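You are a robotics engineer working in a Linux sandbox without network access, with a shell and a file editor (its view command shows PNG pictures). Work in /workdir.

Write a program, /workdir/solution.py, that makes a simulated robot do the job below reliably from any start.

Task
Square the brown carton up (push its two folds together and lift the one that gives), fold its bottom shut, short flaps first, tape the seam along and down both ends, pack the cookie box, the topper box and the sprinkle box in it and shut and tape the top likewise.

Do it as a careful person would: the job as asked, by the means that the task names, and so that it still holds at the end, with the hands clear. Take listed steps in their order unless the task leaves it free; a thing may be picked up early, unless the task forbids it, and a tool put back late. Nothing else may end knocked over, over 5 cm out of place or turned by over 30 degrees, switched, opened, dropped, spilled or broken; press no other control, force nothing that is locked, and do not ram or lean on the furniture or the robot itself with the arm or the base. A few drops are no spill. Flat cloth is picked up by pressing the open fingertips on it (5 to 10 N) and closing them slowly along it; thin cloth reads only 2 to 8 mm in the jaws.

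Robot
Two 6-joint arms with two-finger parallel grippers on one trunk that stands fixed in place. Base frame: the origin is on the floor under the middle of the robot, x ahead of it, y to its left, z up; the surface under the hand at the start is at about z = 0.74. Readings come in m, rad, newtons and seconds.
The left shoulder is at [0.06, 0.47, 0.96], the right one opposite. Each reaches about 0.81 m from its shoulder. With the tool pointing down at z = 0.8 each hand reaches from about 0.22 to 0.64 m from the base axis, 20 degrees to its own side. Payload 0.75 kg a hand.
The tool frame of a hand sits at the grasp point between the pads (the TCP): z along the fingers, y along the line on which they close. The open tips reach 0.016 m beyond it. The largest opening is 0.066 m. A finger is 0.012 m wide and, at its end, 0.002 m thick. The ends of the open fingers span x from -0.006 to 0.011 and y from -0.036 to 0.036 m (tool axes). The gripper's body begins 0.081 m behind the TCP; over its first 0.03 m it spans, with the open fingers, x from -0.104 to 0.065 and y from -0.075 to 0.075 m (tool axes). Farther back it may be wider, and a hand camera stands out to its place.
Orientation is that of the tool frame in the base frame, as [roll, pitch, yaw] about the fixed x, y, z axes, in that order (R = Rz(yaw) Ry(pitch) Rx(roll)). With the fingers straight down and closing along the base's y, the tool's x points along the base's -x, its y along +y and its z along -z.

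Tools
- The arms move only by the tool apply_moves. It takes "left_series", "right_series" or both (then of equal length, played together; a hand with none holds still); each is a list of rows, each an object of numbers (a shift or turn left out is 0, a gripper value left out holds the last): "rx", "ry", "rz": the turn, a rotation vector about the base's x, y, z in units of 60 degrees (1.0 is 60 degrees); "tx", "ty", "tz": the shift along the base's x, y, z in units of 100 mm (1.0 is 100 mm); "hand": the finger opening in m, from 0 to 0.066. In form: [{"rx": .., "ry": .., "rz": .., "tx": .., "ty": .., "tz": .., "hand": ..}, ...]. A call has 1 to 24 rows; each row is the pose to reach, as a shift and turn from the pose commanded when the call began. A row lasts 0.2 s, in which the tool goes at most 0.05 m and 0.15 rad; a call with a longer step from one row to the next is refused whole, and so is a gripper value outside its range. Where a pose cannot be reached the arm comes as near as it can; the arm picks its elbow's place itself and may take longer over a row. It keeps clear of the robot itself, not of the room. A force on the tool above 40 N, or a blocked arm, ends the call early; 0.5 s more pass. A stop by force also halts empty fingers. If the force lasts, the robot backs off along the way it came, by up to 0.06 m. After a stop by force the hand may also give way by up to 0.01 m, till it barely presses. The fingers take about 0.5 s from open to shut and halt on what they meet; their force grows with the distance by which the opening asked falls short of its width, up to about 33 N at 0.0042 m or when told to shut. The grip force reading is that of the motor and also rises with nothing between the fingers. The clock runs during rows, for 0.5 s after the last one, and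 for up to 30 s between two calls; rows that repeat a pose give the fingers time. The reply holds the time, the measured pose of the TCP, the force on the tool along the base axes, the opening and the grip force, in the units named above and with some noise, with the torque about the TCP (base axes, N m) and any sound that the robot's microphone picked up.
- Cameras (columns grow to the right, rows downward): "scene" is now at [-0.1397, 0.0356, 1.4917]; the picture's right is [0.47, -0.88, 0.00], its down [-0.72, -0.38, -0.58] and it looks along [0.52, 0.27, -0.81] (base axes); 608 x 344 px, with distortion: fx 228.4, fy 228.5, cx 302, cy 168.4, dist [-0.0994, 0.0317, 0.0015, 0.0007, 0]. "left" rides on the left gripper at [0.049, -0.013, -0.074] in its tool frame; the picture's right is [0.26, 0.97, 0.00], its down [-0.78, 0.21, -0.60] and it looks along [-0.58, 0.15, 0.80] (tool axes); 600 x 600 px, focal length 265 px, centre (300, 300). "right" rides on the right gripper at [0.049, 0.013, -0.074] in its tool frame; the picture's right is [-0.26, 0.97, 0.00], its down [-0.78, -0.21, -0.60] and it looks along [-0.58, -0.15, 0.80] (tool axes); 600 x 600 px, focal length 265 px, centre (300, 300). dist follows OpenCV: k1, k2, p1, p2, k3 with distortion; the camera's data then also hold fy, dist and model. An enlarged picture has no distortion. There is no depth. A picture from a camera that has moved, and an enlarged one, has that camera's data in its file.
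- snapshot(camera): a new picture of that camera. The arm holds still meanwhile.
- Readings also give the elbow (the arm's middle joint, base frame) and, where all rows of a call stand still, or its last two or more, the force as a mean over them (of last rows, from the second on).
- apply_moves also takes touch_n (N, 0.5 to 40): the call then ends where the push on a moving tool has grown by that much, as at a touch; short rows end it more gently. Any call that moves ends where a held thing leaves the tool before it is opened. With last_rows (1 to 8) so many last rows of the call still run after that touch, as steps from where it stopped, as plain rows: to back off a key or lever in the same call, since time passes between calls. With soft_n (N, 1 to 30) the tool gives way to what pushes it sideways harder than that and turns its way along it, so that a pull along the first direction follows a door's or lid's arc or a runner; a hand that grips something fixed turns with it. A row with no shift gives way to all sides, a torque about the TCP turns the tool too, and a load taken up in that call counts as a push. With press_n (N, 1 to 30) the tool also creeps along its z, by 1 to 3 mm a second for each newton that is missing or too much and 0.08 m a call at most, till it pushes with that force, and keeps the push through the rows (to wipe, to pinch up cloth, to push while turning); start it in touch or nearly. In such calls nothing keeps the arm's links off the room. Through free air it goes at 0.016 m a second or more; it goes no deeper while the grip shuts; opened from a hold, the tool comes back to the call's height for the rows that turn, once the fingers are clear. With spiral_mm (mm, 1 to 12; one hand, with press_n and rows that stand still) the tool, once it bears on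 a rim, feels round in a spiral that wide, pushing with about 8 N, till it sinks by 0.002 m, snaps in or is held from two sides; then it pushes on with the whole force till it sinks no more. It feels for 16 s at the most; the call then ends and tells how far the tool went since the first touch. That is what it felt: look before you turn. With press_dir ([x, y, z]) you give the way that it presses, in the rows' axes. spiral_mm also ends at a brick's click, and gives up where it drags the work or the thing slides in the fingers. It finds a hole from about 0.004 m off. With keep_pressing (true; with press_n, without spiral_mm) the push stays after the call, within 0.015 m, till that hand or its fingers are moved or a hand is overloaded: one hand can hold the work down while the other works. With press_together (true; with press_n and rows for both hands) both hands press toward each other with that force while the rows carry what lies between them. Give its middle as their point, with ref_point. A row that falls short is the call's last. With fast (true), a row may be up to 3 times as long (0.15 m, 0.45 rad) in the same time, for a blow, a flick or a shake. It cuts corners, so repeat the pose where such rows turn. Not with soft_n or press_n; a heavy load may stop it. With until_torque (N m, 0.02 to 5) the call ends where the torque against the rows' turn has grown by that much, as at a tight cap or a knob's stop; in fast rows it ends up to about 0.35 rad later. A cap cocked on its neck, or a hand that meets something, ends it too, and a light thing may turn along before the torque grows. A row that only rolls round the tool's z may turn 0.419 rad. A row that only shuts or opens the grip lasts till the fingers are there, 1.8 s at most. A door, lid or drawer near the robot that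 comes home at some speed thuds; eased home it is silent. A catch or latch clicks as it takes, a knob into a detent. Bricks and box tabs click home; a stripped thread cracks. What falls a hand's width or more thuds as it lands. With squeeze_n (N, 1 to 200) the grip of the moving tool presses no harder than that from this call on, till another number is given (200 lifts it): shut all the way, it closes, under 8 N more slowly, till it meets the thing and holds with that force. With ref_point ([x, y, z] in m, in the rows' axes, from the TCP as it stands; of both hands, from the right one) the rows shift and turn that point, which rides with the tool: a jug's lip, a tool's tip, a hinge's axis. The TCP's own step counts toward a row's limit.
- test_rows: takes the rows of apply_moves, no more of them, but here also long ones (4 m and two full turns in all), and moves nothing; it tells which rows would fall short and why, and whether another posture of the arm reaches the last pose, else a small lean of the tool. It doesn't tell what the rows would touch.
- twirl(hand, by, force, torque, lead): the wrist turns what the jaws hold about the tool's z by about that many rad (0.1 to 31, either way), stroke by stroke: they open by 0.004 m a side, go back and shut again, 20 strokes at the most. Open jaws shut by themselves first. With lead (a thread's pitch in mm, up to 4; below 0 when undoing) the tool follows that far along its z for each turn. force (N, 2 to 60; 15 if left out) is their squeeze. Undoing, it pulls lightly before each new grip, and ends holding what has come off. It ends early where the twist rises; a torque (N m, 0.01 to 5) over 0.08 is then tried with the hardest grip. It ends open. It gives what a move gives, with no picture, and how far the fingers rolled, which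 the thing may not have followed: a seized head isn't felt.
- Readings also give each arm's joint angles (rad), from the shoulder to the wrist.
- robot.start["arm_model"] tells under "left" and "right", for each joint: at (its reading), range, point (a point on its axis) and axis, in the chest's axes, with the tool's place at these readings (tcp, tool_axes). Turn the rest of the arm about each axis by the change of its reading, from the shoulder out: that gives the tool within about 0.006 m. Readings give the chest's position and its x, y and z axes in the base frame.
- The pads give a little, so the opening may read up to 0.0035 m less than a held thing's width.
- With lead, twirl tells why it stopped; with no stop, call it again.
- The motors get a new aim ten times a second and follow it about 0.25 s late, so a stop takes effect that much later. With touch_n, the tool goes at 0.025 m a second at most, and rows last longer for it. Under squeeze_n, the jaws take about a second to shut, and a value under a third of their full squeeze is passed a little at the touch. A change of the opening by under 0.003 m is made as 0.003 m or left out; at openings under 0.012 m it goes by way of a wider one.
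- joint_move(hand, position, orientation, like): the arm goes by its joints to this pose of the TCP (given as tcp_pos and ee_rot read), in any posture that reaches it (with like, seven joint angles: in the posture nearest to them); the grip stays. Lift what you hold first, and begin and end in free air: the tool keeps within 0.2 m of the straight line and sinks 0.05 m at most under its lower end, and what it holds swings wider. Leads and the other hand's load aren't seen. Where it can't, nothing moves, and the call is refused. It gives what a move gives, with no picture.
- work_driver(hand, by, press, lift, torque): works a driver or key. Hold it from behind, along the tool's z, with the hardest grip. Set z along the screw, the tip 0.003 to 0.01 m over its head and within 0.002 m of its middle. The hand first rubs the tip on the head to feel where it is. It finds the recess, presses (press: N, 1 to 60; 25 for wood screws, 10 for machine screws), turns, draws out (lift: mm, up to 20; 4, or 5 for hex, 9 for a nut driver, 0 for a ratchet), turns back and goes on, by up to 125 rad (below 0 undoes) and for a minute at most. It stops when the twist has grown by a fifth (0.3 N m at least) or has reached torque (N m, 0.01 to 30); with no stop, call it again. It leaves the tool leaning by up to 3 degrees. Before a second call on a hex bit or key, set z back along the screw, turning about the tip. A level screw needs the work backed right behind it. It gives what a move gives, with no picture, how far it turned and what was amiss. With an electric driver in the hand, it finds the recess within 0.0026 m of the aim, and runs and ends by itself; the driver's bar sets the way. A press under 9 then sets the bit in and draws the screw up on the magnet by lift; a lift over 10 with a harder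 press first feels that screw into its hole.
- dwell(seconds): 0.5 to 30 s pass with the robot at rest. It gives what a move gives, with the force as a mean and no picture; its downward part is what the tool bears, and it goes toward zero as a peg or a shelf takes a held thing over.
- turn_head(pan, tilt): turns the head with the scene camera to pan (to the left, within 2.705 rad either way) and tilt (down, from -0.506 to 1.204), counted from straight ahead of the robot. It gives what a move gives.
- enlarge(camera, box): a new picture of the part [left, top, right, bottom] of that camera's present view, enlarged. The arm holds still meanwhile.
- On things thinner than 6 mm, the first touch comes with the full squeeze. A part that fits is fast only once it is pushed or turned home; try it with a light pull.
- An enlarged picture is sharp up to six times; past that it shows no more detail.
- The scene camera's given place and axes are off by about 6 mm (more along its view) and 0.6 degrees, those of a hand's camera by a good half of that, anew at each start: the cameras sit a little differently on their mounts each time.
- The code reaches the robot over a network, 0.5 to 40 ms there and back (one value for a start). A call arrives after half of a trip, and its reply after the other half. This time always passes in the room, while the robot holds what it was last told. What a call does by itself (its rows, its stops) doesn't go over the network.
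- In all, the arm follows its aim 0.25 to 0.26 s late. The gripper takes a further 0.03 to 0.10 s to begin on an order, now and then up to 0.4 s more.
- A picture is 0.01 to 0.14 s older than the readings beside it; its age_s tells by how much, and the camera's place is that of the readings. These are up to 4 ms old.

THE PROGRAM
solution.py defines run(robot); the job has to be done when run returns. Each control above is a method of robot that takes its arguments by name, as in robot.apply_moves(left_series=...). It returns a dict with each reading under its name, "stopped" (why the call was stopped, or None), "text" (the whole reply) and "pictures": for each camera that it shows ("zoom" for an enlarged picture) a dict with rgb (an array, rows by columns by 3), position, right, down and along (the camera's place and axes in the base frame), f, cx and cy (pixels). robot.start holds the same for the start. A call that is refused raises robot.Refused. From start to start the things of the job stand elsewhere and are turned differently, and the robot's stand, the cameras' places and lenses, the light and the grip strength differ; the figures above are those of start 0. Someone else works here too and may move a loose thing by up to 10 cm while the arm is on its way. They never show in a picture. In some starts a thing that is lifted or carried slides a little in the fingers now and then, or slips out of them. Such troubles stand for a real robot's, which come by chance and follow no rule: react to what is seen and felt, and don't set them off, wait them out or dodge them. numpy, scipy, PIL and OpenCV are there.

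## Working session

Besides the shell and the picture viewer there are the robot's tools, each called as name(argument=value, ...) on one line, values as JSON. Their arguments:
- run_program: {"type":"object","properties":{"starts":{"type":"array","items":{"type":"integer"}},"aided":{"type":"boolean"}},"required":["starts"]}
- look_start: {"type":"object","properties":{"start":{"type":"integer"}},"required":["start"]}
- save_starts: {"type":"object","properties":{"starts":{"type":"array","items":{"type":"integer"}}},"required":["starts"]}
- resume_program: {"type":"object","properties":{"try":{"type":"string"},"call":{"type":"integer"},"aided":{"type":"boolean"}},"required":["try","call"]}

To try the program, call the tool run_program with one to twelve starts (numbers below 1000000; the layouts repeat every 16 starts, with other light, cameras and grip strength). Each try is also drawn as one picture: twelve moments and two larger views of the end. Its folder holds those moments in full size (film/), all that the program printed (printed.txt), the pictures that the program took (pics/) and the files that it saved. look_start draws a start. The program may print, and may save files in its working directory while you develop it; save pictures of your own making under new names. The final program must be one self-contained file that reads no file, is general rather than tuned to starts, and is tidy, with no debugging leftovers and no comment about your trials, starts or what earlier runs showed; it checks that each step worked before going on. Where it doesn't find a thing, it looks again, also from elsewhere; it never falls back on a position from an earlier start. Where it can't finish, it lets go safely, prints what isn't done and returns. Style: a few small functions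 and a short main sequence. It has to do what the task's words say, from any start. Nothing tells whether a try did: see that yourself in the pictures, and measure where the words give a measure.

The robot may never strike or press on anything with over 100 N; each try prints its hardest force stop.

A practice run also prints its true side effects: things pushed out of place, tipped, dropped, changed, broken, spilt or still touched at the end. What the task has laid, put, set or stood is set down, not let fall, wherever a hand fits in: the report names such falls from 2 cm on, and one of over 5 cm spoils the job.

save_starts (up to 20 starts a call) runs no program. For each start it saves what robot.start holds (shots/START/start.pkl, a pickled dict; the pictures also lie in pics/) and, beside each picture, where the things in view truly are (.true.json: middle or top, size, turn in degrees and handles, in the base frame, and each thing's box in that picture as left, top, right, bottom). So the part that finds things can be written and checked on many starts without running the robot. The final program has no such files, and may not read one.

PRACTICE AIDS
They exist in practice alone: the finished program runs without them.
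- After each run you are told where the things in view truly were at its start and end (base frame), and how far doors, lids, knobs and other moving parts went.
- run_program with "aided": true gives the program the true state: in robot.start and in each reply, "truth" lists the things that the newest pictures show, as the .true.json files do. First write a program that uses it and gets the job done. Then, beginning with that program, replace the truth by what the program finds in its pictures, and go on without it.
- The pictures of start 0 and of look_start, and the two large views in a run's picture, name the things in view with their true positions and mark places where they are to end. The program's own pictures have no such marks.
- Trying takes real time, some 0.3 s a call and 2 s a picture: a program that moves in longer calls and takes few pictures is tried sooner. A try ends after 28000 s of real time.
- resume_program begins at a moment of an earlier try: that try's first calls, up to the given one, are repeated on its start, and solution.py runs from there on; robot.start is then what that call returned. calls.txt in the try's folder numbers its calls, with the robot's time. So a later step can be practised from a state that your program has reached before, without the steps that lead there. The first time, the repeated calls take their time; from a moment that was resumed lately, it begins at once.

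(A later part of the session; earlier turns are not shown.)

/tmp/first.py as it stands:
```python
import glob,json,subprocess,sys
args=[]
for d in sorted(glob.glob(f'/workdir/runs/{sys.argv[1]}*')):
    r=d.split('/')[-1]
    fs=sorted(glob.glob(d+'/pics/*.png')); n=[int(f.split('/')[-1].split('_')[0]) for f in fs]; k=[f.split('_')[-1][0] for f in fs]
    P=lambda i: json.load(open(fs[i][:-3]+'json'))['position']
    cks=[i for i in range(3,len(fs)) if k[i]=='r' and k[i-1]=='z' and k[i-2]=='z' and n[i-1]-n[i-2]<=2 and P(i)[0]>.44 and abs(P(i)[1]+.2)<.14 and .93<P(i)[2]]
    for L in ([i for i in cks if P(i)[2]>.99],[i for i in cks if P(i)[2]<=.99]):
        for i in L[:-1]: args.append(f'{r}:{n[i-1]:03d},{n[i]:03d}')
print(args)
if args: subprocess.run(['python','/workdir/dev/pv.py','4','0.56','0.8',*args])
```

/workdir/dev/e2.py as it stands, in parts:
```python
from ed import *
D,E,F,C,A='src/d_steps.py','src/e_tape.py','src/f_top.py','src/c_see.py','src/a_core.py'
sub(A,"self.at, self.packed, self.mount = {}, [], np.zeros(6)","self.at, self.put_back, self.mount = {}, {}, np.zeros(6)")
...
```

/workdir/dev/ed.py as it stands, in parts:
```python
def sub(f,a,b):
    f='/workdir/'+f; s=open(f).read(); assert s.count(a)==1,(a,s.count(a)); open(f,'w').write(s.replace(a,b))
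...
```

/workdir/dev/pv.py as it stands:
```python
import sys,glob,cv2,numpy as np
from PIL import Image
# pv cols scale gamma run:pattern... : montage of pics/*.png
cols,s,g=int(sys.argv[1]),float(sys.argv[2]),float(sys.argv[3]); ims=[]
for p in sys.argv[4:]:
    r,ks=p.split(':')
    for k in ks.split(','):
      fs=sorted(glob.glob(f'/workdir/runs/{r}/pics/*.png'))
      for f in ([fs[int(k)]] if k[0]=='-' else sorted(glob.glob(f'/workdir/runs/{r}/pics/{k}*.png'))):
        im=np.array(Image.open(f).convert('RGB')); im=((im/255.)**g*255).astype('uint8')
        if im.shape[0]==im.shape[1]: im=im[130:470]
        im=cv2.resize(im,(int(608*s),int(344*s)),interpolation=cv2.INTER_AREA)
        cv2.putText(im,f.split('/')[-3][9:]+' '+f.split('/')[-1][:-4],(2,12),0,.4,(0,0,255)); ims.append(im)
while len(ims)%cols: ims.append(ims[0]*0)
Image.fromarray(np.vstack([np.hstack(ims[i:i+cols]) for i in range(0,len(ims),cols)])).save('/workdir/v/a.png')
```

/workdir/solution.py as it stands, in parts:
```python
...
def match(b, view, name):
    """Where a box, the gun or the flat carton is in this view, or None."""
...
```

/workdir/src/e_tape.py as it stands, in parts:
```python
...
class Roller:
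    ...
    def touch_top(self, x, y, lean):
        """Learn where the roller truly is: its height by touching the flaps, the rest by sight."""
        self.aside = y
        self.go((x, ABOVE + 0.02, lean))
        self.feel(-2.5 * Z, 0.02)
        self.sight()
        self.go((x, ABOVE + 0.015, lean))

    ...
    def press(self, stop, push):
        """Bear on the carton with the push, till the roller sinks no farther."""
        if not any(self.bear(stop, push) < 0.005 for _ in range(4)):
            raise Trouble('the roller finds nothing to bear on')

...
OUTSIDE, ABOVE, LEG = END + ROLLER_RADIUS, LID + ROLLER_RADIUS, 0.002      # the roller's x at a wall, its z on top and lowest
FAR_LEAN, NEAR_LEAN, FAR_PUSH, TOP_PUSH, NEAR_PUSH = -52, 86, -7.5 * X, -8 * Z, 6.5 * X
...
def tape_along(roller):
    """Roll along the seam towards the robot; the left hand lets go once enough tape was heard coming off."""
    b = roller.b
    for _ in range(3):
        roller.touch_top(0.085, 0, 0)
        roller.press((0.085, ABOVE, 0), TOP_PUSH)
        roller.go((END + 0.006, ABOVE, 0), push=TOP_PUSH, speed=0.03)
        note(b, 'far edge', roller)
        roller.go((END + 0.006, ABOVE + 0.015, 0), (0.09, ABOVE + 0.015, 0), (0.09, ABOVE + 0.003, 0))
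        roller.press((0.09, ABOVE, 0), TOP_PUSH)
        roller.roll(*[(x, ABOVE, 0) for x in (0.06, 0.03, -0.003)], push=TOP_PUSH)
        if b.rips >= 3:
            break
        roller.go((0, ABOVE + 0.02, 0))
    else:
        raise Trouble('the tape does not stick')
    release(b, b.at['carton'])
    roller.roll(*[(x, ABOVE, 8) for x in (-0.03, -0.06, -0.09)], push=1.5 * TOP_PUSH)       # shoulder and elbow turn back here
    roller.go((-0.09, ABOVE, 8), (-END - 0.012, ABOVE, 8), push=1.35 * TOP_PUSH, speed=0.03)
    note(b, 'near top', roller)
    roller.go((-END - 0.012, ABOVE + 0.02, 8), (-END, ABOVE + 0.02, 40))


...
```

View /workdir/v/c.png

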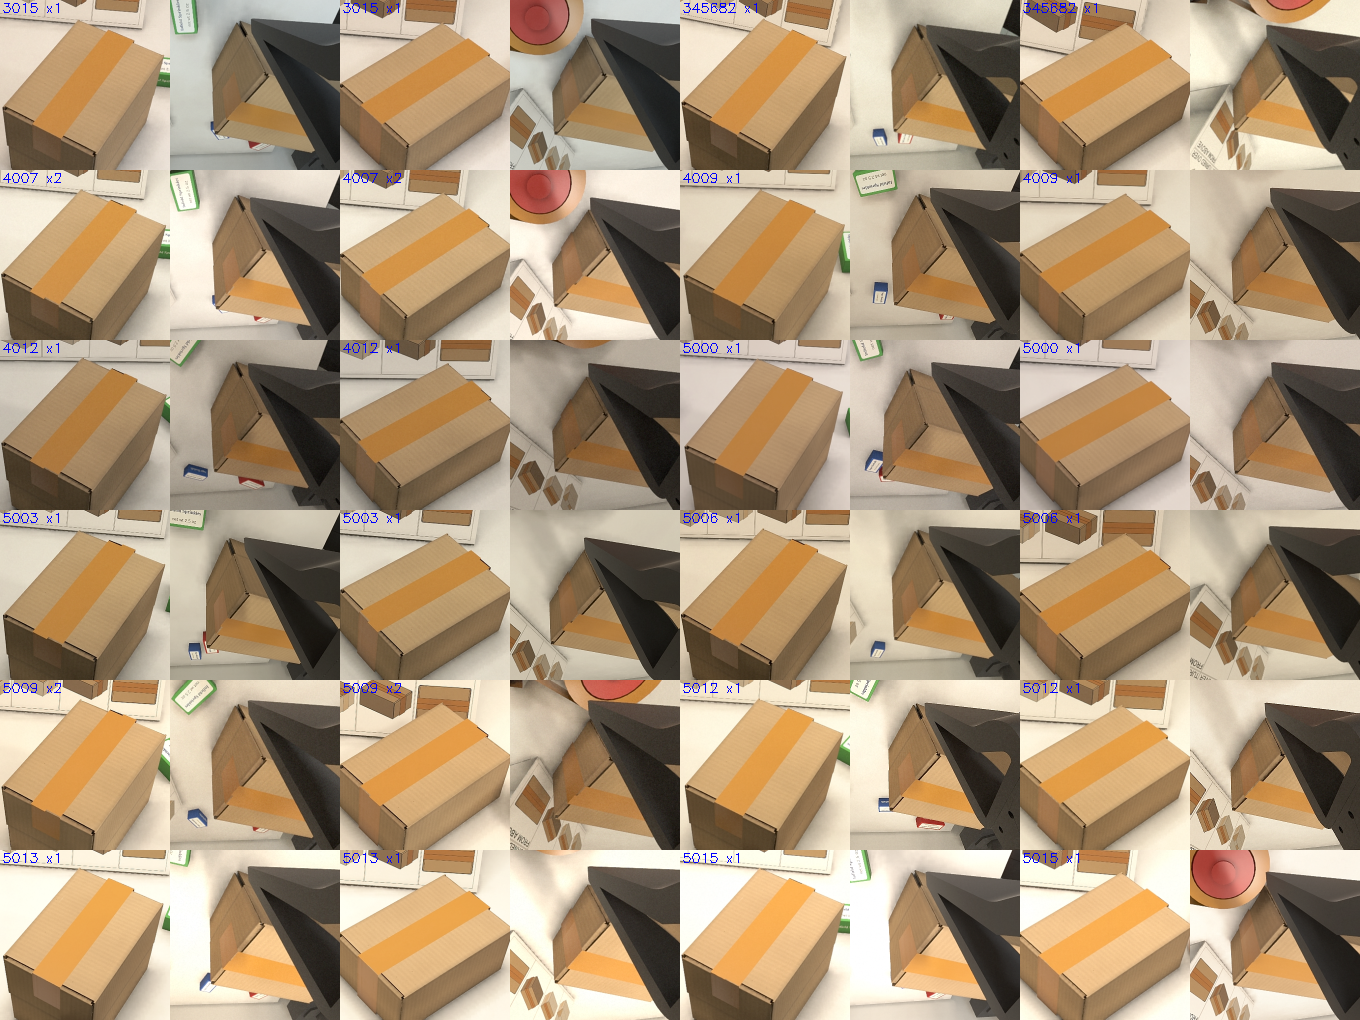

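View /workdir/v/a.png

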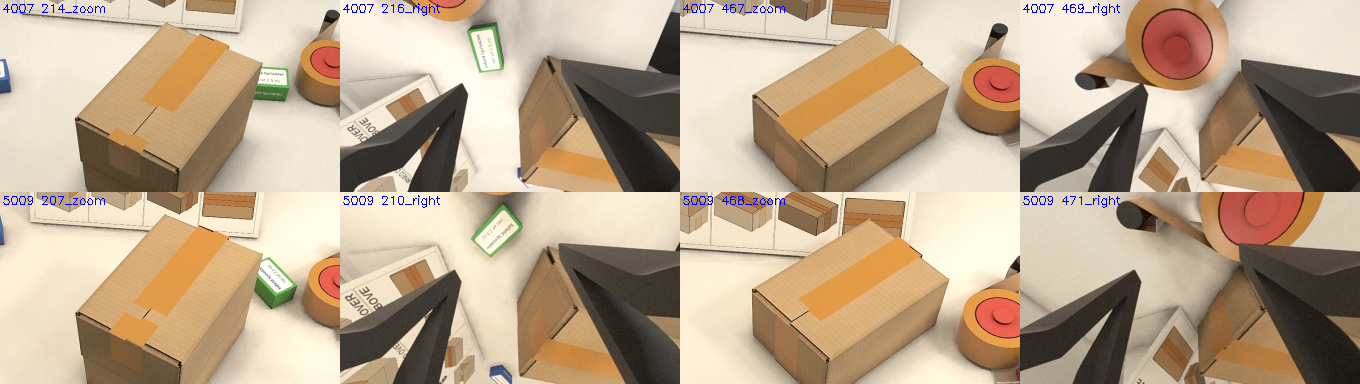

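View /workdir/v/b.png

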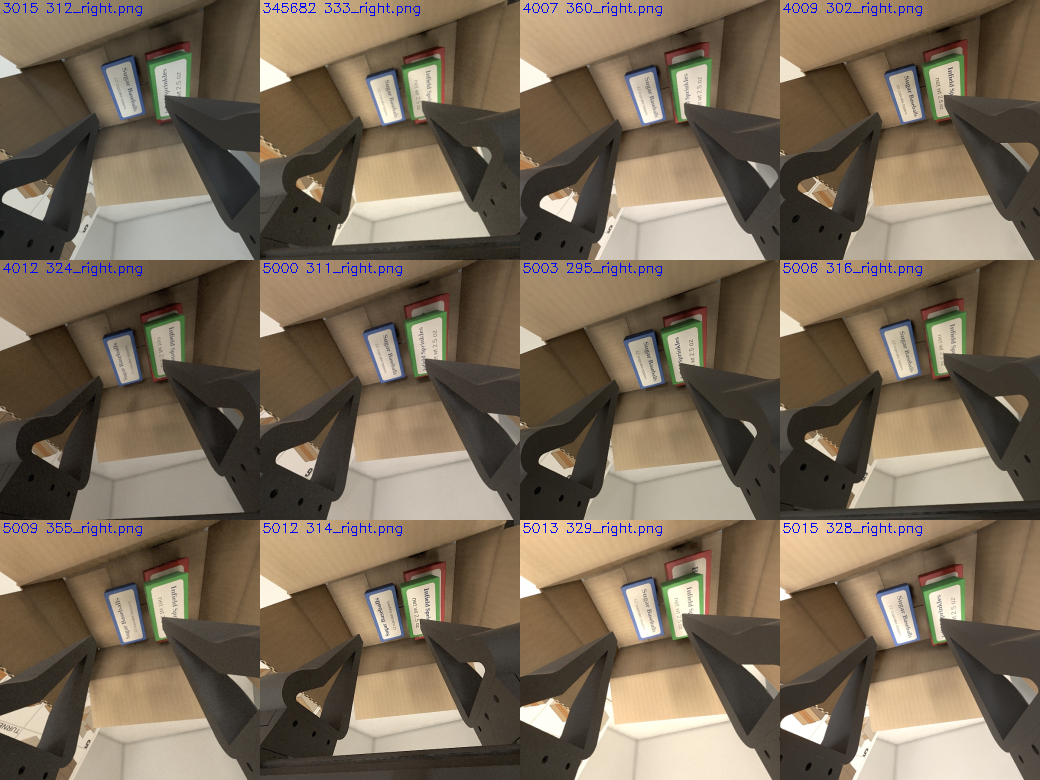

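```bash
cd /workdir
cp final_081.py solution.py
python - <<'EOF'
import glob,re,numpy as np
rows={}
for f in sorted(glob.glob('/workdir/runs/080*/log.txt')):
    k=0
    for l in open(f):
        m=re.match(r'\[\d+\] (bear|near top|far edge) \[(-?\d+) 62 (\d+)\] true\[(-?\d+) (-?\d+) (-?\d+)\] cant\[(-?\d+) (-?\d+)\] lag\[(-?\d+) (-?\d+) (-?\d+)\]',l)
        if m:
            v=list(map(int,m.groups()[1:]))
            if v[0] in(60,30,-3,-30,-60,-90,-125): rows.setdefault((min(k,1),v[0]),[]).append(v[2:]+['rip' in l])
            if v[0]==-125: k+=1
for key,v in rows.items():
    v=np.array(v,float); print(key,'y',v[:,1].astype(int).tolist(),'lagx',v[:,5].astype(int).tolist(),'norip',int((v[:,-1]==0).sum()))
EOF
sed -n 1,200p dev/sol_main.py | grep -n "JOB\|def run\|DROP\|STOP" | head
```

```text
(0, 60) y [-8, -12, -8, -6, -13, -7, -8, -8, -14, -3, -12] lagx [-9, -10, -7, -10, -11, -7, -10, -10, -9, -11, -8] norip 1
(0, 30) y [-4, -8, -5, -3, -5, -1, -4, -7, -8, 0, -11] lagx [-9, -11, -8, -9, -10, -8, -10, -9, -10, -10, -9] norip 0
(0, -3) y [-4, -8, -5, -2, -7, -3, -2, -4, -8, -2, -12] lagx [-10, -9, -9, -9, -10, -7, -9, -9, -8, -10, -9] norip 0
(0, -30) y [-4, -7, -6, -1, -6, -1, -3, -7, -7, 0, -13] lagx [-7, -5, -8, -6, -7, -7, -6, -6, -5, -7, -6] norip 0
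(0, -60) y [-4, -6, -5, -1, -3, -2, -2, -5, -8, -2, -10] lagx [-7, -5, -6, -5, -7, -3, -9, -7, -7, -6, -5] norip 0
(0, -90) y [-4, -1, -6, -4, -6, 6, -1, -7, -8, 8, -9] lagx [-5, -4, -7, -2, -8, -3, -8, -4, -7, -4, -5] norip 0
(0, -125) y [-2, -8, -3, -2, -4, -5, 7, -6, -2, 1, -17] lagx [2, -1, 2, 1, -1, 1, 1, 0, 1, 1, 1] norip 2
(1, 60) y [-6, -9, -14, -5, -10, -7, -7, -5, -6, -7, -7, -6] lagx [-8, -11, -8, -10, -11, -8, -8, -8, -8, -10, -7, -8] norip 0
(1, 30) y [-2, -5, -11, -4, -4, -5, -3, -4, -4, -4, -4, -7] lagx [-9, -10, -7, -10, -10, -7, -8, -7, -7, -10, -8, -9] norip 0
(1, -3) y [-3, -8, -10, -1, -6, -6, -2, -5, -3, -1, -4, -8] lagx [-8, -10, -8, -10, -9, -6, -7, -8, -7, -8, -6, -7] norip 0
(1, -30) y [2, -6, -10, -1, -9, -5, -1, -4, -5, -1, -7, -8] lagx [-1, -5, 1, -2, -6, 1, 0, 0, -4, -2, -2, -1] norip 1
(1, -60) y [1, 0, -7, 1, 0, -7, 3, -3, 1, -2, 0, -4] lagx [-1, -3, -1, -4, -5, 0, -1, -1, -2, -2, -3, -3] norip 3
(1, -90) y [-4, -5, -9, -2, -14, -4, -2, -1, -4, -1, -8, -6] lagx [-1, -6, -3, -4, -7, 0, -2, -2, -3, -3, -5, -3] norip 0
(1, -125) y [-11, -15, -20, -12, -15, -16, -12, -12, -11, -9, -14, -19] lagx [3, -1, -2, -1, 1, 1, -1, -1, 0, -2, 0, -2] norip 2
4:STOP='end'
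6:DROP={64:((2,.5),(3,.5)),65:((3,.7),(2,.8)),66:((2,.9),(-1,.3)),67:((-1,.5),(2,.5)),68:((5,.5),(-1,.7)),69:((-1,.2),(5,.5)),70:((2,.7),(3,.95)),71:((3,.3),(-1,.1))}
8:def run(robot):
17:                w=b.arm['right'].want; print('DROPPED at',np.round(m.roller_at(w),3)); play(b,{'right':[w._replace(gap=.05)]*6+[w._replace(gap=0)]*3})
24:            S.update(plan=DROP.get(wrap.startno(),(None,None))[n=='tape2'] if n[:4]=='tape' else None,n=0,back=False)
27:    wrap.play(robot,m,[(n,att(n,*s[1:])) for n,s in zip(NAMES,m.JOB)]+[('end',None)],STOP)
```

```bash
cd /workdir; cat > /tmp/e.py <<'EOF'
from ed import sub
sub('src/e_tape.py', """push=1.5 * TOP_PUSH)       # shoulder""", """push=1.35 * TOP_PUSH)      # shoulder""")
sub('src/e_tape.py', """        roller.touch_top(0.085, 0, 0)
        roller.press((0.085, ABOVE, 0), TOP_PUSH)
""", """        roller.touch_top(0.085, 0, 0)
        roller.shift[1] += 0.005        # the push takes the roller to the right
        roller.press((0.085, ABOVE, 0), TOP_PUSH)
""")
EOF
cd dev; PYTHONPATH=. python /tmp/e.py; python build.py /workdir/final_084.py; cd ..; diff final_084.py final_081.py; cp -r src src_084
cat > /tmp/lane.py <<'EOF'
import glob,re,sys,numpy as np
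rows={}
for f in sorted(glob.glob(f'/workdir/runs/{sys.argv[1]}*/log.txt')):
    k=0
    for l in open(f):
        m=re.match(r'\[\d+\] (bear|near top|far edge) \[(-?\d+) 62 (\d+)\] true\[(-?\d+) (-?\d+) (-?\d+)\] cant\[(-?\d+) (-?\d+)\] lag\[(-?\d+) (-?\d+) (-?\d+)\]',l)
        if m:
            v=list(map(int,m.groups()[1:]))
            if v[0] in(90,60,-3,-30,-60,-90,-125): rows.setdefault((min(k,1),v[0]),[]).append(v[2:]+['rip' in l])
            if v[0]==-125: k+=1
for key,v in rows.items():
    v=np.array(v,float); print(key,'y',*v[:,1].astype(int),'| lagx',*v[:,5].astype(int),'| norip',int((v[:,-1]==0).sum()))
EOF
cp dev/sol_main.py solution.py
```

```text
1875 lines
1512d1511
<         roller.shift[1] += 0.005        # the push takes the roller to the right
1524c1523
<     roller.roll(*[(x, ABOVE, 8) for x in (-0.03, -0.06, -0.09)], push=1.35 * TOP_PUSH)      # shoulder and elbow turn back here
---
>     roller.roll(*[(x, ABOVE, 8) for x in (-0.03, -0.06, -0.09)], push=TOP_PUSH)
```

run_program(starts=[5009,4007,4012,3015,4009,2011], aided=true)

```text
start 5009: the program ran to its end; ended at 679 s after 378 calls; force stops 0; side effects: none; picture: runs/084_start5009/film.png
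truly, at the start (base frame, m): brown carton middle [0.411, 0.215, 0.742], turned -117.0 degrees; cookie box middle [0.343, 0.423, 0.759], turned 58.0 degrees; brown carton inside top [0.374, 0.234, 0.818], turned -117.0 degrees; topper box middle [0.607, 0.373, 0.757], turned -74.0 degrees; sprinkle box middle [0.494, -0.097, 0.758], turned 51.0 degrees; brown carton back wall middle [0.343, 0.082, 0.751], turned to 178.0 degrees (shut 90.0, open 0.0); brown carton back bottom flap middle [0.266, 0.121, 0.751], turned to 0.0 degrees (shut 90.0, open 0.0); brown carton back top flap middle [0.42, 0.042, 0.751], turned to 0.0 degrees (shut 90.0, open 0.0); brown carton front bottom flap middle [0.334, 0.254, 0.742], turned to 0.0 degrees (shut 90.0, open 0.0); brown carton left bottom flap middle [0.354, 0.284, 0.748], turned to 0.0 degrees (shut 90.0, open 0.0); brown carton front top flap middle [0.488, 0.176, 0.742], turned to 0.0 degrees (shut 90.0, open 0.0); brown carton left wall middle [0.427, 0.246, 0.748], turned to 2.0 degrees (shut 90.0, open 0.0); brown carton left top flap middle [0.5, 0.209, 0.748], turned to 0.0 degrees (shut 90.0, open 0.0); red tape gun middle [0.466, -0.264, 0.769], turned 9.0 degrees
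truly, at the end (base frame, m): brown carton middle [0.449, -0.094, 0.79], turned 135.0 degrees; cookie box middle [0.473, -0.001, 0.766], turned -138.0 degrees; topper box middle [0.525, -0.05, 0.763], turned -137.0 degrees; small dropper bottle middle [0.308, -0.479, 0.773], turned -115.0 degrees; small dropper bottle middle [0.348, -0.521, 0.773], turned -90.0 degrees; small dropper bottle middle [0.308, -0.563, 0.773], turned -65.0 degrees; small dropper bottle middle [0.348, -0.605, 0.773], turned -115.0 degrees; red tape gun middle [0.472, -0.277, 0.769], turned 9.0 degrees; small dropper bottle middle [0.308, -0.647, 0.773], turned -90.0 degrees; colour holder middle [0.418, -0.605, 0.753], turned -90.0 degrees; small dropper bottle middle [0.348, -0.689, 0.773], turned -65.0 degrees; brown carton front top flap middle [0.476, -0.067, 0.838], turned to 90.2 degrees (shut 90.0, open 0.0); small dropper bottle middle [0.308, -0.731, 0.773], turned -115.0 degrees; brown carton left top flap middle [0.557, -0.092, 0.833], turned to 91.0 degrees (shut 90.0, open 0.0)
truly, parts that move: brown carton back wall turns from 90 (shut) to 0 (open) degrees: 178 at the start, 45 to 178 on the way, 88.8 at the end; brown carton back bottom flap turns from 90 (shut) to 0 (open) degrees: 0 at the start, 0 to 90.5 on the way, 90 at the end; brown carton back top flap turns from 90 (shut) to 0 (open) degrees: 0 at the start, -80.9 to 90.3 on the way, 90.3 at the end; brown carton front bottom flap turns from 90 (shut) to 0 (open) degrees: 0 at the start, -0.8 to 90.5 on the way, 90 at the end; brown carton left bottom flap turns from 90 (shut) to 0 (open) degrees: 0 at the start, -2.6 to 155.6 on the way, 89.7 at the end; brown carton front top flap turns from 90 (shut) to 0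 (open) degrees: 0 at the start, -93.5 to 90.5 on the way, 90.2 at the end; brown carton left wall turns from 90 (shut) to 0 (open) degrees: 2 at the start, 2 to 135 on the way, 91.2 at the end; brown carton left top flap turns from 90 (shut) to 0 (open) degrees: 0 at the start, 0 to 151.4 on the way, 91 at the end
stop before end call 378 rt 1222

start 4007: the program ran to its end; ended at 690 s after 392 calls; force stops 0; side effects: none; picture: runs/084_start4007/film.png
truly, at the start (base frame, m): brown carton middle [0.419, 0.026, 0.742], turned -107.0 degrees; cookie box middle [0.391, 0.32, 0.759], turned -148.0 degrees; brown carton inside top [0.379, 0.038, 0.818], turned -107.0 degrees; topper box middle [0.512, 0.263, 0.757], turned 104.0 degrees; sprinkle box middle [0.634, -0.058, 0.758], turned -57.0 degrees; brown carton back wall middle [0.375, -0.117, 0.751], turned to 178.0 degrees (shut 90.0, open 0.0); brown carton back bottom flap middle [0.293, -0.092, 0.751], turned to 0.0 degrees (shut 90.0, open 0.0); brown carton front bottom flap middle [0.337, 0.051, 0.742], turned to 0.0 degrees (shut 90.0, open 0.0); brown carton back top flap middle [0.458, -0.143, 0.751], turned to 0.0 degrees (shut 90.0, open 0.0); brown carton left wall middle [0.429, 0.059, 0.748], turned to 2.0 degrees (shut 90.0, open 0.0); brown carton left bottom flap middle [0.351, 0.084, 0.748], turned to 0.0 degrees (shut 90.0, open 0.0); brown carton front top flap middle [0.502, 0.001, 0.742], turned to 0.0 degrees (shut 90.0, open 0.0); brown carton left top flap middle [0.508, 0.035, 0.748], turned to 0.0 degrees (shut 90.0, open 0.0); red tape gun middle [0.546, -0.271, 0.769], turned 27.0 degrees
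truly, at the end (base frame, m): brown carton middle [0.446, -0.093, 0.79], turned 133.0 degrees; cookie box middle [0.468, -0.006, 0.766], turned 42.0 degrees; topper box middle [0.52, -0.055, 0.763], turned 42.0 degrees; small dropper bottle middle [0.358, -0.529, 0.773], turned -115.0 degrees; small dropper bottle middle [0.398, -0.571, 0.773], turned -90.0 degrees; small dropper bottle middle [0.358, -0.613, 0.773], turned -65.0 degrees; small dropper bottle middle [0.398, -0.655, 0.773], turned -115.0 degrees; small dropper bottle middle [0.358, -0.697, 0.773], turned -90.0 degrees; red tape gun middle [0.551, -0.276, 0.769], turned 26.0 degrees; colour holder middle [0.468, -0.655, 0.753], turned -90.0 degrees; brown carton front top flap middle [0.474, -0.067, 0.838], turned to 90.1 degrees (shut 90.0, open 0.0); small dropper bottle middle [0.398, -0.739, 0.773], turned -65.0 degrees; brown carton left top flap middle [0.554, -0.094, 0.834], turned to 90.6 degrees (shut 90.0, open 0.0)
truly, parts that move: brown carton back wall turns from 90 (shut) to 0 (open) degrees: 178 at the start, 45 to 178 on the way, 89 at the end; brown carton back bottom flap turns from 90 (shut) to 0 (open) degrees: 0 at the start, 0 to 90.5 on the way, 90 at the end; brown carton front bottom flap turns from 90 (shut) to 0 (open) degrees: 0 at the start, -1.3 to 90.5 on the way, 90 at the end; brown carton back top flap turns from 90 (shut) to 0 (open) degrees: 0 at the start, -80.3 to 90.3 on the way, 90.1 at the end; brown carton left wall turns from 90 (shut) to 0 (open) degrees: 2 at the start, 2 to 135 on the way, 91 at the end; brown carton left bottom flap turns from 90 (shut) to 0 (open) degrees: 0 at the start, -2.7 to 155.3 on the way, 89.7 at the end; brown carton front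 top flap turns from 90 (shut) to 0 (open) degrees: 0 at the start, -91.7 to 90.3 on the way, 90.1 at the end; brown carton left top flap turns from 90 (shut) to 0 (open) degrees: 0 at the start, 0 to 150.7 on the way, 90.6 at the end
stop before end call 392 rt 1183

start 4012: the program ran to its end; ended at 722 s after 425 calls; force stops 0; side effects: none; picture: runs/084_start4012/film.png
truly, at the start (base frame, m): cookie box middle [0.378, 0.411, 0.759], turned -59.0 degrees; brown carton inside top [0.441, 0.164, 0.818], turned -118.0 degrees; topper box middle [0.621, 0.363, 0.757], turned -39.0 degrees; sprinkle box middle [0.548, -0.12, 0.758], turned 45.0 degrees; brown carton back wall middle [0.409, 0.012, 0.751], turned to 178.0 degrees (shut 90.0, open 0.0); brown carton back bottom flap middle [0.333, 0.052, 0.751], turned to 0.0 degrees (shut 90.0, open 0.0); brown carton back top flap middle [0.486, -0.028, 0.751], turned to 0.0 degrees (shut 90.0, open 0.0); brown carton front bottom flap middle [0.402, 0.184, 0.742], turned to 0.0 degrees (shut 90.0, open 0.0); brown carton left bottom flap middle [0.422, 0.214, 0.748], turned to 0.0 degrees (shut 90.0, open 0.0); brown carton left wall middle [0.495, 0.176, 0.748], turned to 2.0 degrees (shut 90.0, open 0.0); brown carton front top flap middle [0.555, 0.105, 0.742], turned to 0.0 degrees (shut 90.0, open 0.0); brown carton left top flap middle [0.568, 0.138, 0.748], turned to 0.0 degrees (shut 90.0, open 0.0); red tape gun middle [0.438, -0.314, 0.769], turned 18.0 degrees
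truly, at the end (base frame, m): brown carton middle [0.442, -0.106, 0.79], turned 130.0 degrees; cookie box middle [0.474, -0.018, 0.766], turned -139.0 degrees; topper box middle [0.524, -0.072, 0.763], turned -141.0 degrees; small dropper bottle middle [0.358, -0.529, 0.773], turned -115.0 degrees; small dropper bottle middle [0.398, -0.571, 0.773], turned -90.0 degrees; red tape gun middle [0.446, -0.322, 0.769], turned 16.0 degrees; small dropper bottle middle [0.358, -0.613, 0.773], turned -65.0 degrees; small dropper bottle middle [0.398, -0.655, 0.773], turned -115.0 degrees; small dropper bottle middle [0.358, -0.697, 0.773], turned -90.0 degrees; colour holder middle [0.468, -0.655, 0.753], turned -90.0 degrees; brown carton front top flap middle [0.471, -0.082, 0.838], turned to 90.2 degrees (shut 90.0, open 0.0); brown carton left top flap middle [0.55, -0.114, 0.834], turned to 90.2 degrees (shut 90.0, open 0.0); small dropper bottle middle [0.398, -0.739, 0.773], turned -65.0 degrees
truly, parts that move: brown carton back wall turns from 90 (shut) to 0 (open) degrees: 178 at the start, 45 to 178 on the way, 88.9 at the end; brown carton back bottom flap turns from 90 (shut) to 0 (open) degrees: 0 at the start, 0 to 90.5 on the way, 90 at the end; brown carton back top flap turns from 90 (shut) to 0 (open) degrees: 0 at the start, -81.1 to 90.3 on the way, 90.3 at the end; brown carton front bottom flap turns from 90 (shut) to 0 (open) degrees: 0 at the start, -1.5 to 90.5 on the way, 90 at the end; brown carton left bottom flap turns from 90 (shut) to 0 (open) degrees: 0 at the start, -0.8 to 156 on the way, 89.7 at the end; brown carton left wall turns from 90 (shut) to 0 (open) degrees: 2 at the start, 2 to 135 on the way, 91.1 at the end; brown carton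 front top flap turns from 90 (shut) to 0 (open) degrees: 0 at the start, -91.3 to 90.3 on the way, 90.2 at the end; brown carton left top flap turns from 90 (shut) to 0 (open) degrees: 0 at the start, 0 to 150.4 on the way, 90.2 at the end
stop before end call 425 rt 1273

start 3015: the program ran to its end; ended at 670 s after 378 calls; force stops 0; side effects: none; picture: runs/084_start3015/film.png
truly, at the start (base frame, m): brown carton middle [0.419, 0.026, 0.742], turned -107.0 degrees; cookie box middle [0.391, 0.32, 0.759], turned -148.0 degrees; brown carton inside top [0.379, 0.038, 0.818], turned -107.0 degrees; topper box middle [0.512, 0.263, 0.757], turned 104.0 degrees; sprinkle box middle [0.634, -0.058, 0.758], turned -57.0 degrees; brown carton back wall middle [0.375, -0.117, 0.751], turned to 178.0 degrees (shut 90.0, open 0.0); brown carton back bottom flap middle [0.293, -0.092, 0.751], turned to 0.0 degrees (shut 90.0, open 0.0); brown carton front bottom flap middle [0.337, 0.051, 0.742], turned to 0.0 degrees (shut 90.0, open 0.0); brown carton left bottom flap middle [0.351, 0.084, 0.748], turned to 0.0 degrees (shut 90.0, open 0.0); brown carton left wall middle [0.429, 0.059, 0.748], turned to 2.0 degrees (shut 90.0, open 0.0); brown carton back top flap middle [0.458, -0.143, 0.751], turned to 0.0 degrees (shut 90.0, open 0.0); brown carton front top flap middle [0.502, 0.001, 0.742], turned to 0.0 degrees (shut 90.0, open 0.0); brown carton left top flap middle [0.508, 0.035, 0.748], turned to 0.0 degrees (shut 90.0, open 0.0); red tape gun middle [0.546, -0.271, 0.769], turned 27.0 degrees
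truly, at the end (base frame, m): brown carton middle [0.451, -0.096, 0.79], turned 134.0 degrees; cookie box middle [0.479, -0.001, 0.766], turned 44.0 degrees; topper box middle [0.517, -0.061, 0.763], turned 43.0 degrees; small dropper bottle middle [0.358, -0.529, 0.773], turned -115.0 degrees; small dropper bottle middle [0.398, -0.571, 0.773], turned -90.0 degrees; small dropper bottle middle [0.358, -0.613, 0.773], turned -65.0 degrees; small dropper bottle middle [0.398, -0.655, 0.773], turned -115.0 degrees; red tape gun middle [0.551, -0.278, 0.769], turned 23.0 degrees; small dropper bottle middle [0.358, -0.697, 0.773], turned -90.0 degrees; colour holder middle [0.468, -0.655, 0.753], turned -90.0 degrees; brown carton front top flap middle [0.478, -0.07, 0.838], turned to 90.2 degrees (shut 90.0, open 0.0); small dropper bottle middle [0.398, -0.739, 0.773], turned -65.0 degrees; brown carton left top flap middle [0.558, -0.097, 0.833], turned to 91.0 degrees (shut 90.0, open 0.0)
truly, parts that move: brown carton back wall turns from 90 (shut) to 0 (open) degrees: 178 at the start, 45 to 178 on the way, 89.5 at the end; brown carton back bottom flap turns from 90 (shut) to 0 (open) degrees: 0 at the start, 0 to 90.6 on the way, 90 at the end; brown carton front bottom flap turns from 90 (shut) to 0 (open) degrees: 0 at the start, -0.7 to 90.5 on the way, 90 at the end; brown carton left bottom flap turns from 90 (shut) to 0 (open) degrees: 0 at the start, -0.1 to 155.2 on the way, 89.7 at the end; brown carton left wall turns from 90 (shut) to 0 (open) degrees: 2 at the start, 2 to 135 on the way, 90.5 at the end; brown carton back top flap turns from 90 (shut) to 0 (open) degrees: 0 at the start, -80.4 to 90.3 on the way, 90.3 at the end; brown carton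 front top flap turns from 90 (shut) to 0 (open) degrees: 0 at the start, -93.2 to 90.4 on the way, 90.2 at the end; brown carton left top flap turns from 90 (shut) to 0 (open) degrees: 0 at the start, 0 to 151.4 on the way, 91 at the end
stop before end call 378 rt 1222

start 4009: the program ran to its end; ended at 645 s after 374 calls; force stops 0; side effects: none; picture: runs/084_start4009/film.png
truly, at the start (base frame, m): brown carton middle [0.403, 0.156, 0.742], turned -79.0 degrees; cookie box middle [0.357, 0.359, 0.759], turned -105.0 degrees; brown carton inside top [0.362, 0.148, 0.818], turned -79.0 degrees; topper box middle [0.617, 0.263, 0.757], turned 78.0 degrees; sprinkle box middle [0.537, -0.158, 0.758], turned 6.0 degrees; brown carton back bottom flap middle [0.347, -0.008, 0.751], turned to 0.0 degrees (shut 90.0, open 0.0); brown carton back wall middle [0.432, 0.009, 0.751], turned to 178.0 degrees (shut 90.0, open 0.0); brown carton back top flap middle [0.517, 0.025, 0.751], turned to 0.0 degrees (shut 90.0, open 0.0); brown carton front bottom flap middle [0.319, 0.139, 0.742], turned to 0.0 degrees (shut 90.0, open 0.0); brown carton left wall middle [0.397, 0.19, 0.748], turned to 2.0 degrees (shut 90.0, open 0.0); brown carton left bottom flap middle [0.316, 0.175, 0.748], turned to 0.0 degrees (shut 90.0, open 0.0); brown carton left top flap middle [0.477, 0.206, 0.748], turned to 0.0 degrees (shut 90.0, open 0.0); brown carton front top flap middle [0.488, 0.172, 0.742], turned to 0.0 degrees (shut 90.0, open 0.0); red tape gun middle [0.456, -0.324, 0.769], turned 4.0 degrees
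truly, at the end (base frame, m): brown carton middle [0.446, -0.099, 0.79], turned 133.0 degrees; cookie box middle [0.47, -0.009, 0.766], turned -138.0 degrees; topper box middle [0.519, -0.06, 0.763], turned 42.0 degrees; small dropper bottle middle [0.358, -0.529, 0.773], turned -115.0 degrees; small dropper bottle middle [0.398, -0.571, 0.773], turned -90.0 degrees; red tape gun middle [0.465, -0.335, 0.769], turned 3.0 degrees; small dropper bottle middle [0.358, -0.613, 0.773], turned -65.0 degrees; small dropper bottle middle [0.398, -0.655, 0.773], turned -115.0 degrees; small dropper bottle middle [0.358, -0.697, 0.773], turned -90.0 degrees; colour holder middle [0.468, -0.655, 0.753], turned -90.0 degrees; brown carton front top flap middle [0.474, -0.073, 0.838], turned to 90.0 degrees (shut 90.0, open 0.0); brown carton left top flap middle [0.554, -0.101, 0.834], turned to 90.8 degrees (shut 90.0, open 0.0); small dropper bottle middle [0.398, -0.739, 0.773], turned -65.0 degrees
truly, parts that move: brown carton back bottom flap turns from 90 (shut) to 0 (open) degrees: 0 at the start, 0 to 90.5 on the way, 90 at the end; brown carton back wall turns from 90 (shut) to 0 (open) degrees: 178 at the start, 45 to 178 on the way, 89 at the end; brown carton back top flap turns from 90 (shut) to 0 (open) degrees: 0 at the start, -80.3 to 90.3 on the way, 90.3 at the end; brown carton front bottom flap turns from 90 (shut) to 0 (open) degrees: 0 at the start, -0.5 to 90.5 on the way, 90 at the end; brown carton left wall turns from 90 (shut) to 0 (open) degrees: 2 at the start, 2 to 135 on the way, 91 at the end; brown carton left bottom flap turns from 90 (shut) to 0 (open) degrees: 0 at the start, -2.4 to 155.4 on the way, 89.7 at the end; brown carton left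 top flap turns from 90 (shut) to 0 (open) degrees: 0 at the start, 0 to 151 on the way, 90.8 at the end; brown carton front top flap turns from 90 (shut) to 0 (open) degrees: 0 at the start, -93.5 to 90.4 on the way, 90 at the end
stop before end call 374 rt 1164

start 2011: the program ran to its end; ended at 402 s after 220 calls; force stops 0; side effects: none; picture: runs/084_start2011/film.png
truly, at the start (base frame, m): brown carton middle [0.423, 0.14, 0.742], turned -90.0 degrees; cookie box middle [0.619, 0.215, 0.759], turned -132.0 degrees; brown carton inside top [0.381, 0.14, 0.818], turned -90.0 degrees; topper box middle [0.625, 0.426, 0.757], turned 88.0 degrees; sprinkle box middle [0.505, -0.179, 0.758], turned 169.0 degrees; brown carton back bottom flap middle [0.337, -0.01, 0.751], turned to 0.0 degrees (shut 90.0, open 0.0); brown carton back wall middle [0.423, -0.01, 0.751], turned to 178.0 degrees (shut 90.0, open 0.0); brown carton back top flap middle [0.509, -0.01, 0.751], turned to 0.0 degrees (shut 90.0, open 0.0); brown carton front bottom flap middle [0.337, 0.14, 0.742], turned to 0.0 degrees (shut 90.0, open 0.0); brown carton left bottom flap middle [0.341, 0.175, 0.748], turned to 0.0 degrees (shut 90.0, open 0.0); brown carton left wall middle [0.423, 0.175, 0.748], turned to 2.0 degrees (shut 90.0, open 0.0); brown carton front top flap middle [0.509, 0.14, 0.742], turned to 0.0 degrees (shut 90.0, open 0.0); red tape gun middle [0.452, -0.321, 0.769], turned 10.0 degrees; brown carton left top flap middle [0.505, 0.175, 0.748], turned to 0.0 degrees (shut 90.0, open 0.0)
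truly, at the end (base frame, m): brown carton middle [0.346, -0.296, 0.781], turned -63.0 degrees; cookie box middle [0.542, 0.337, 0.759], turned -90.0 degrees; topper box middle [0.625, 0.426, 0.757], turned 88.0 degrees; sprinkle box middle [0.551, -0.17, 0.758], turned 165.0 degrees; brown carton back bottom flap middle [0.258, -0.333, 0.929], turned to -1.0 degrees (shut 90.0, open 0.0); brown carton right bottom flap middle [0.316, -0.427, 0.888], turned to -0.8 degrees (shut 90.0, open 0.0); brown carton back wall middle [0.334, -0.292, 0.934], turned to 106.5 degrees (shut 90.0, open 0.0); brown carton right wall middle [0.388, -0.388, 0.894], turned to 73.5 degrees (shut 90.0, open 0.0); brown carton back top flap middle [0.41, -0.252, 0.939], turned to 0.0 degrees (shut 90.0, open 0.0); brown carton right top flap middle [0.461, -0.35, 0.898], turned to -0.0 degrees (shut 90.0, open 0.0); brown carton front bottom flap middle [0.27, -0.336, 0.776], turned to 1.3 degrees (shut 90.0, open 0.0); brown carton left bottom flap middle [0.22, -0.238, 0.816], turned to 0.4 degrees (shut 90.0, open 0.0); brown carton left wall middle [0.293, -0.199, 0.821], turned to 73.5 degrees (shut 90.0, open 0.0); small dropper bottle middle [0.358, -0.529, 0.773], turned -115.0 degrees; brown carton front top flap middle [0.422, -0.255, 0.786], turned to 1.0 degrees (shut 90.0, open 0.0); brown carton left top flap middle [0.366, -0.162, 0.826], turned to 1.3 degrees (shut 90.0, open 0.0)
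truly, parts that move: brown carton back bottom flap turns from 90 (shut) to 0 (open) degrees: 0 at the start, -4.1 to 0 on the way, -1 at the end; brown carton back wall turns from 90 (shut) to 0 (open) degrees: 178 at the start, 46.3 to 178 on the way, 106.5 at the end; brown carton back top flap turns from 90 (shut) to 0 (open) degrees: 0 at the start, 0 to 0 on the way, 0 at the end; brown carton front bottom flap turns from 90 (shut) to 0 (open) degrees: 0 at the start, 0 to 1.6 on the way, 1.3 at the end; brown carton left bottom flap turns from 90 (shut) to 0 (open) degrees: 0 at the start, 0 to 0.4 on the way, 0.4 at the end; brown carton left wall turns from 90 (shut) to 0 (open) degrees: 2 at the start, 2 to 133.7 on the way, 73.5 at the end; brown carton front top flap turns from 90 (shut) to 0 (open) degrees: 0 at the start, 0 to 1 on the way, 1 at the end; brown carton left top flap turns from 90 (shut) to 0 (open) degrees: 0 at the start, 0 to 4.1 on the way, 1.3 at the end
Trouble: a hand does not reach its place
FAILED tuck Trouble('gave up') ['g:25'] rt 640
```

```bash
cd /workdir; cp final_081.py solution.py; python /tmp/lane.py 084; python /tmp/first.py 084
```

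```text
(0, 90) y 5 -2 2 -5 -2 | lagx -1 -1 0 1 0 | norip 0
(0, 60) y -4 -5 -6 -12 -10 | lagx -9 -13 -10 -9 -8 | norip 0
(0, -3) y 1 -6 -1 -9 -11 | lagx -8 -10 -9 -9 -8 | norip 0
(0, -30) y -2 -11 1 -12 -11 | lagx -6 -9 -9 -9 -8 | norip 0
(0, -60) y 2 -11 2 -15 -9 | lagx -5 -10 -9 -7 -9 | norip 1
(0, -90) y 3 -9 2 -16 -6 | lagx -3 -7 -9 -8 -4 | norip 1
(0, -125) y -2 -7 8 -19 -7 | lagx -1 -2 0 0 0 | norip 1
(1, 90) y 2 -4 1 -1 -2 -2 | lagx 0 0 1 0 1 1 | norip 0
(1, 60) y 2 -5 3 -6 -6 -4 | lagx -9 -7 -7 -9 -6 -9 | norip 0
(1, -3) y 5 -1 6 -1 -12 -5 | lagx -8 -7 -5 -9 -5 -9 | norip 0
(1, -30) y 3 2 9 -5 -5 -9 | lagx -1 -3 -4 -9 -3 -7 | norip 0
(1, -60) y 10 1 6 -6 -15 -3 | lagx -4 -1 -4 -8 -5 -6 | norip 1
(1, -90) y 6 -2 10 -4 -11 -12 | lagx -4 -1 -2 -4 -2 -8 | norip 0
(1, -125) y -5 -11 -3 -5 -23 -8 | lagx 0 0 0 1 1 3 | norip 0
['084_start4012:204,207']
```

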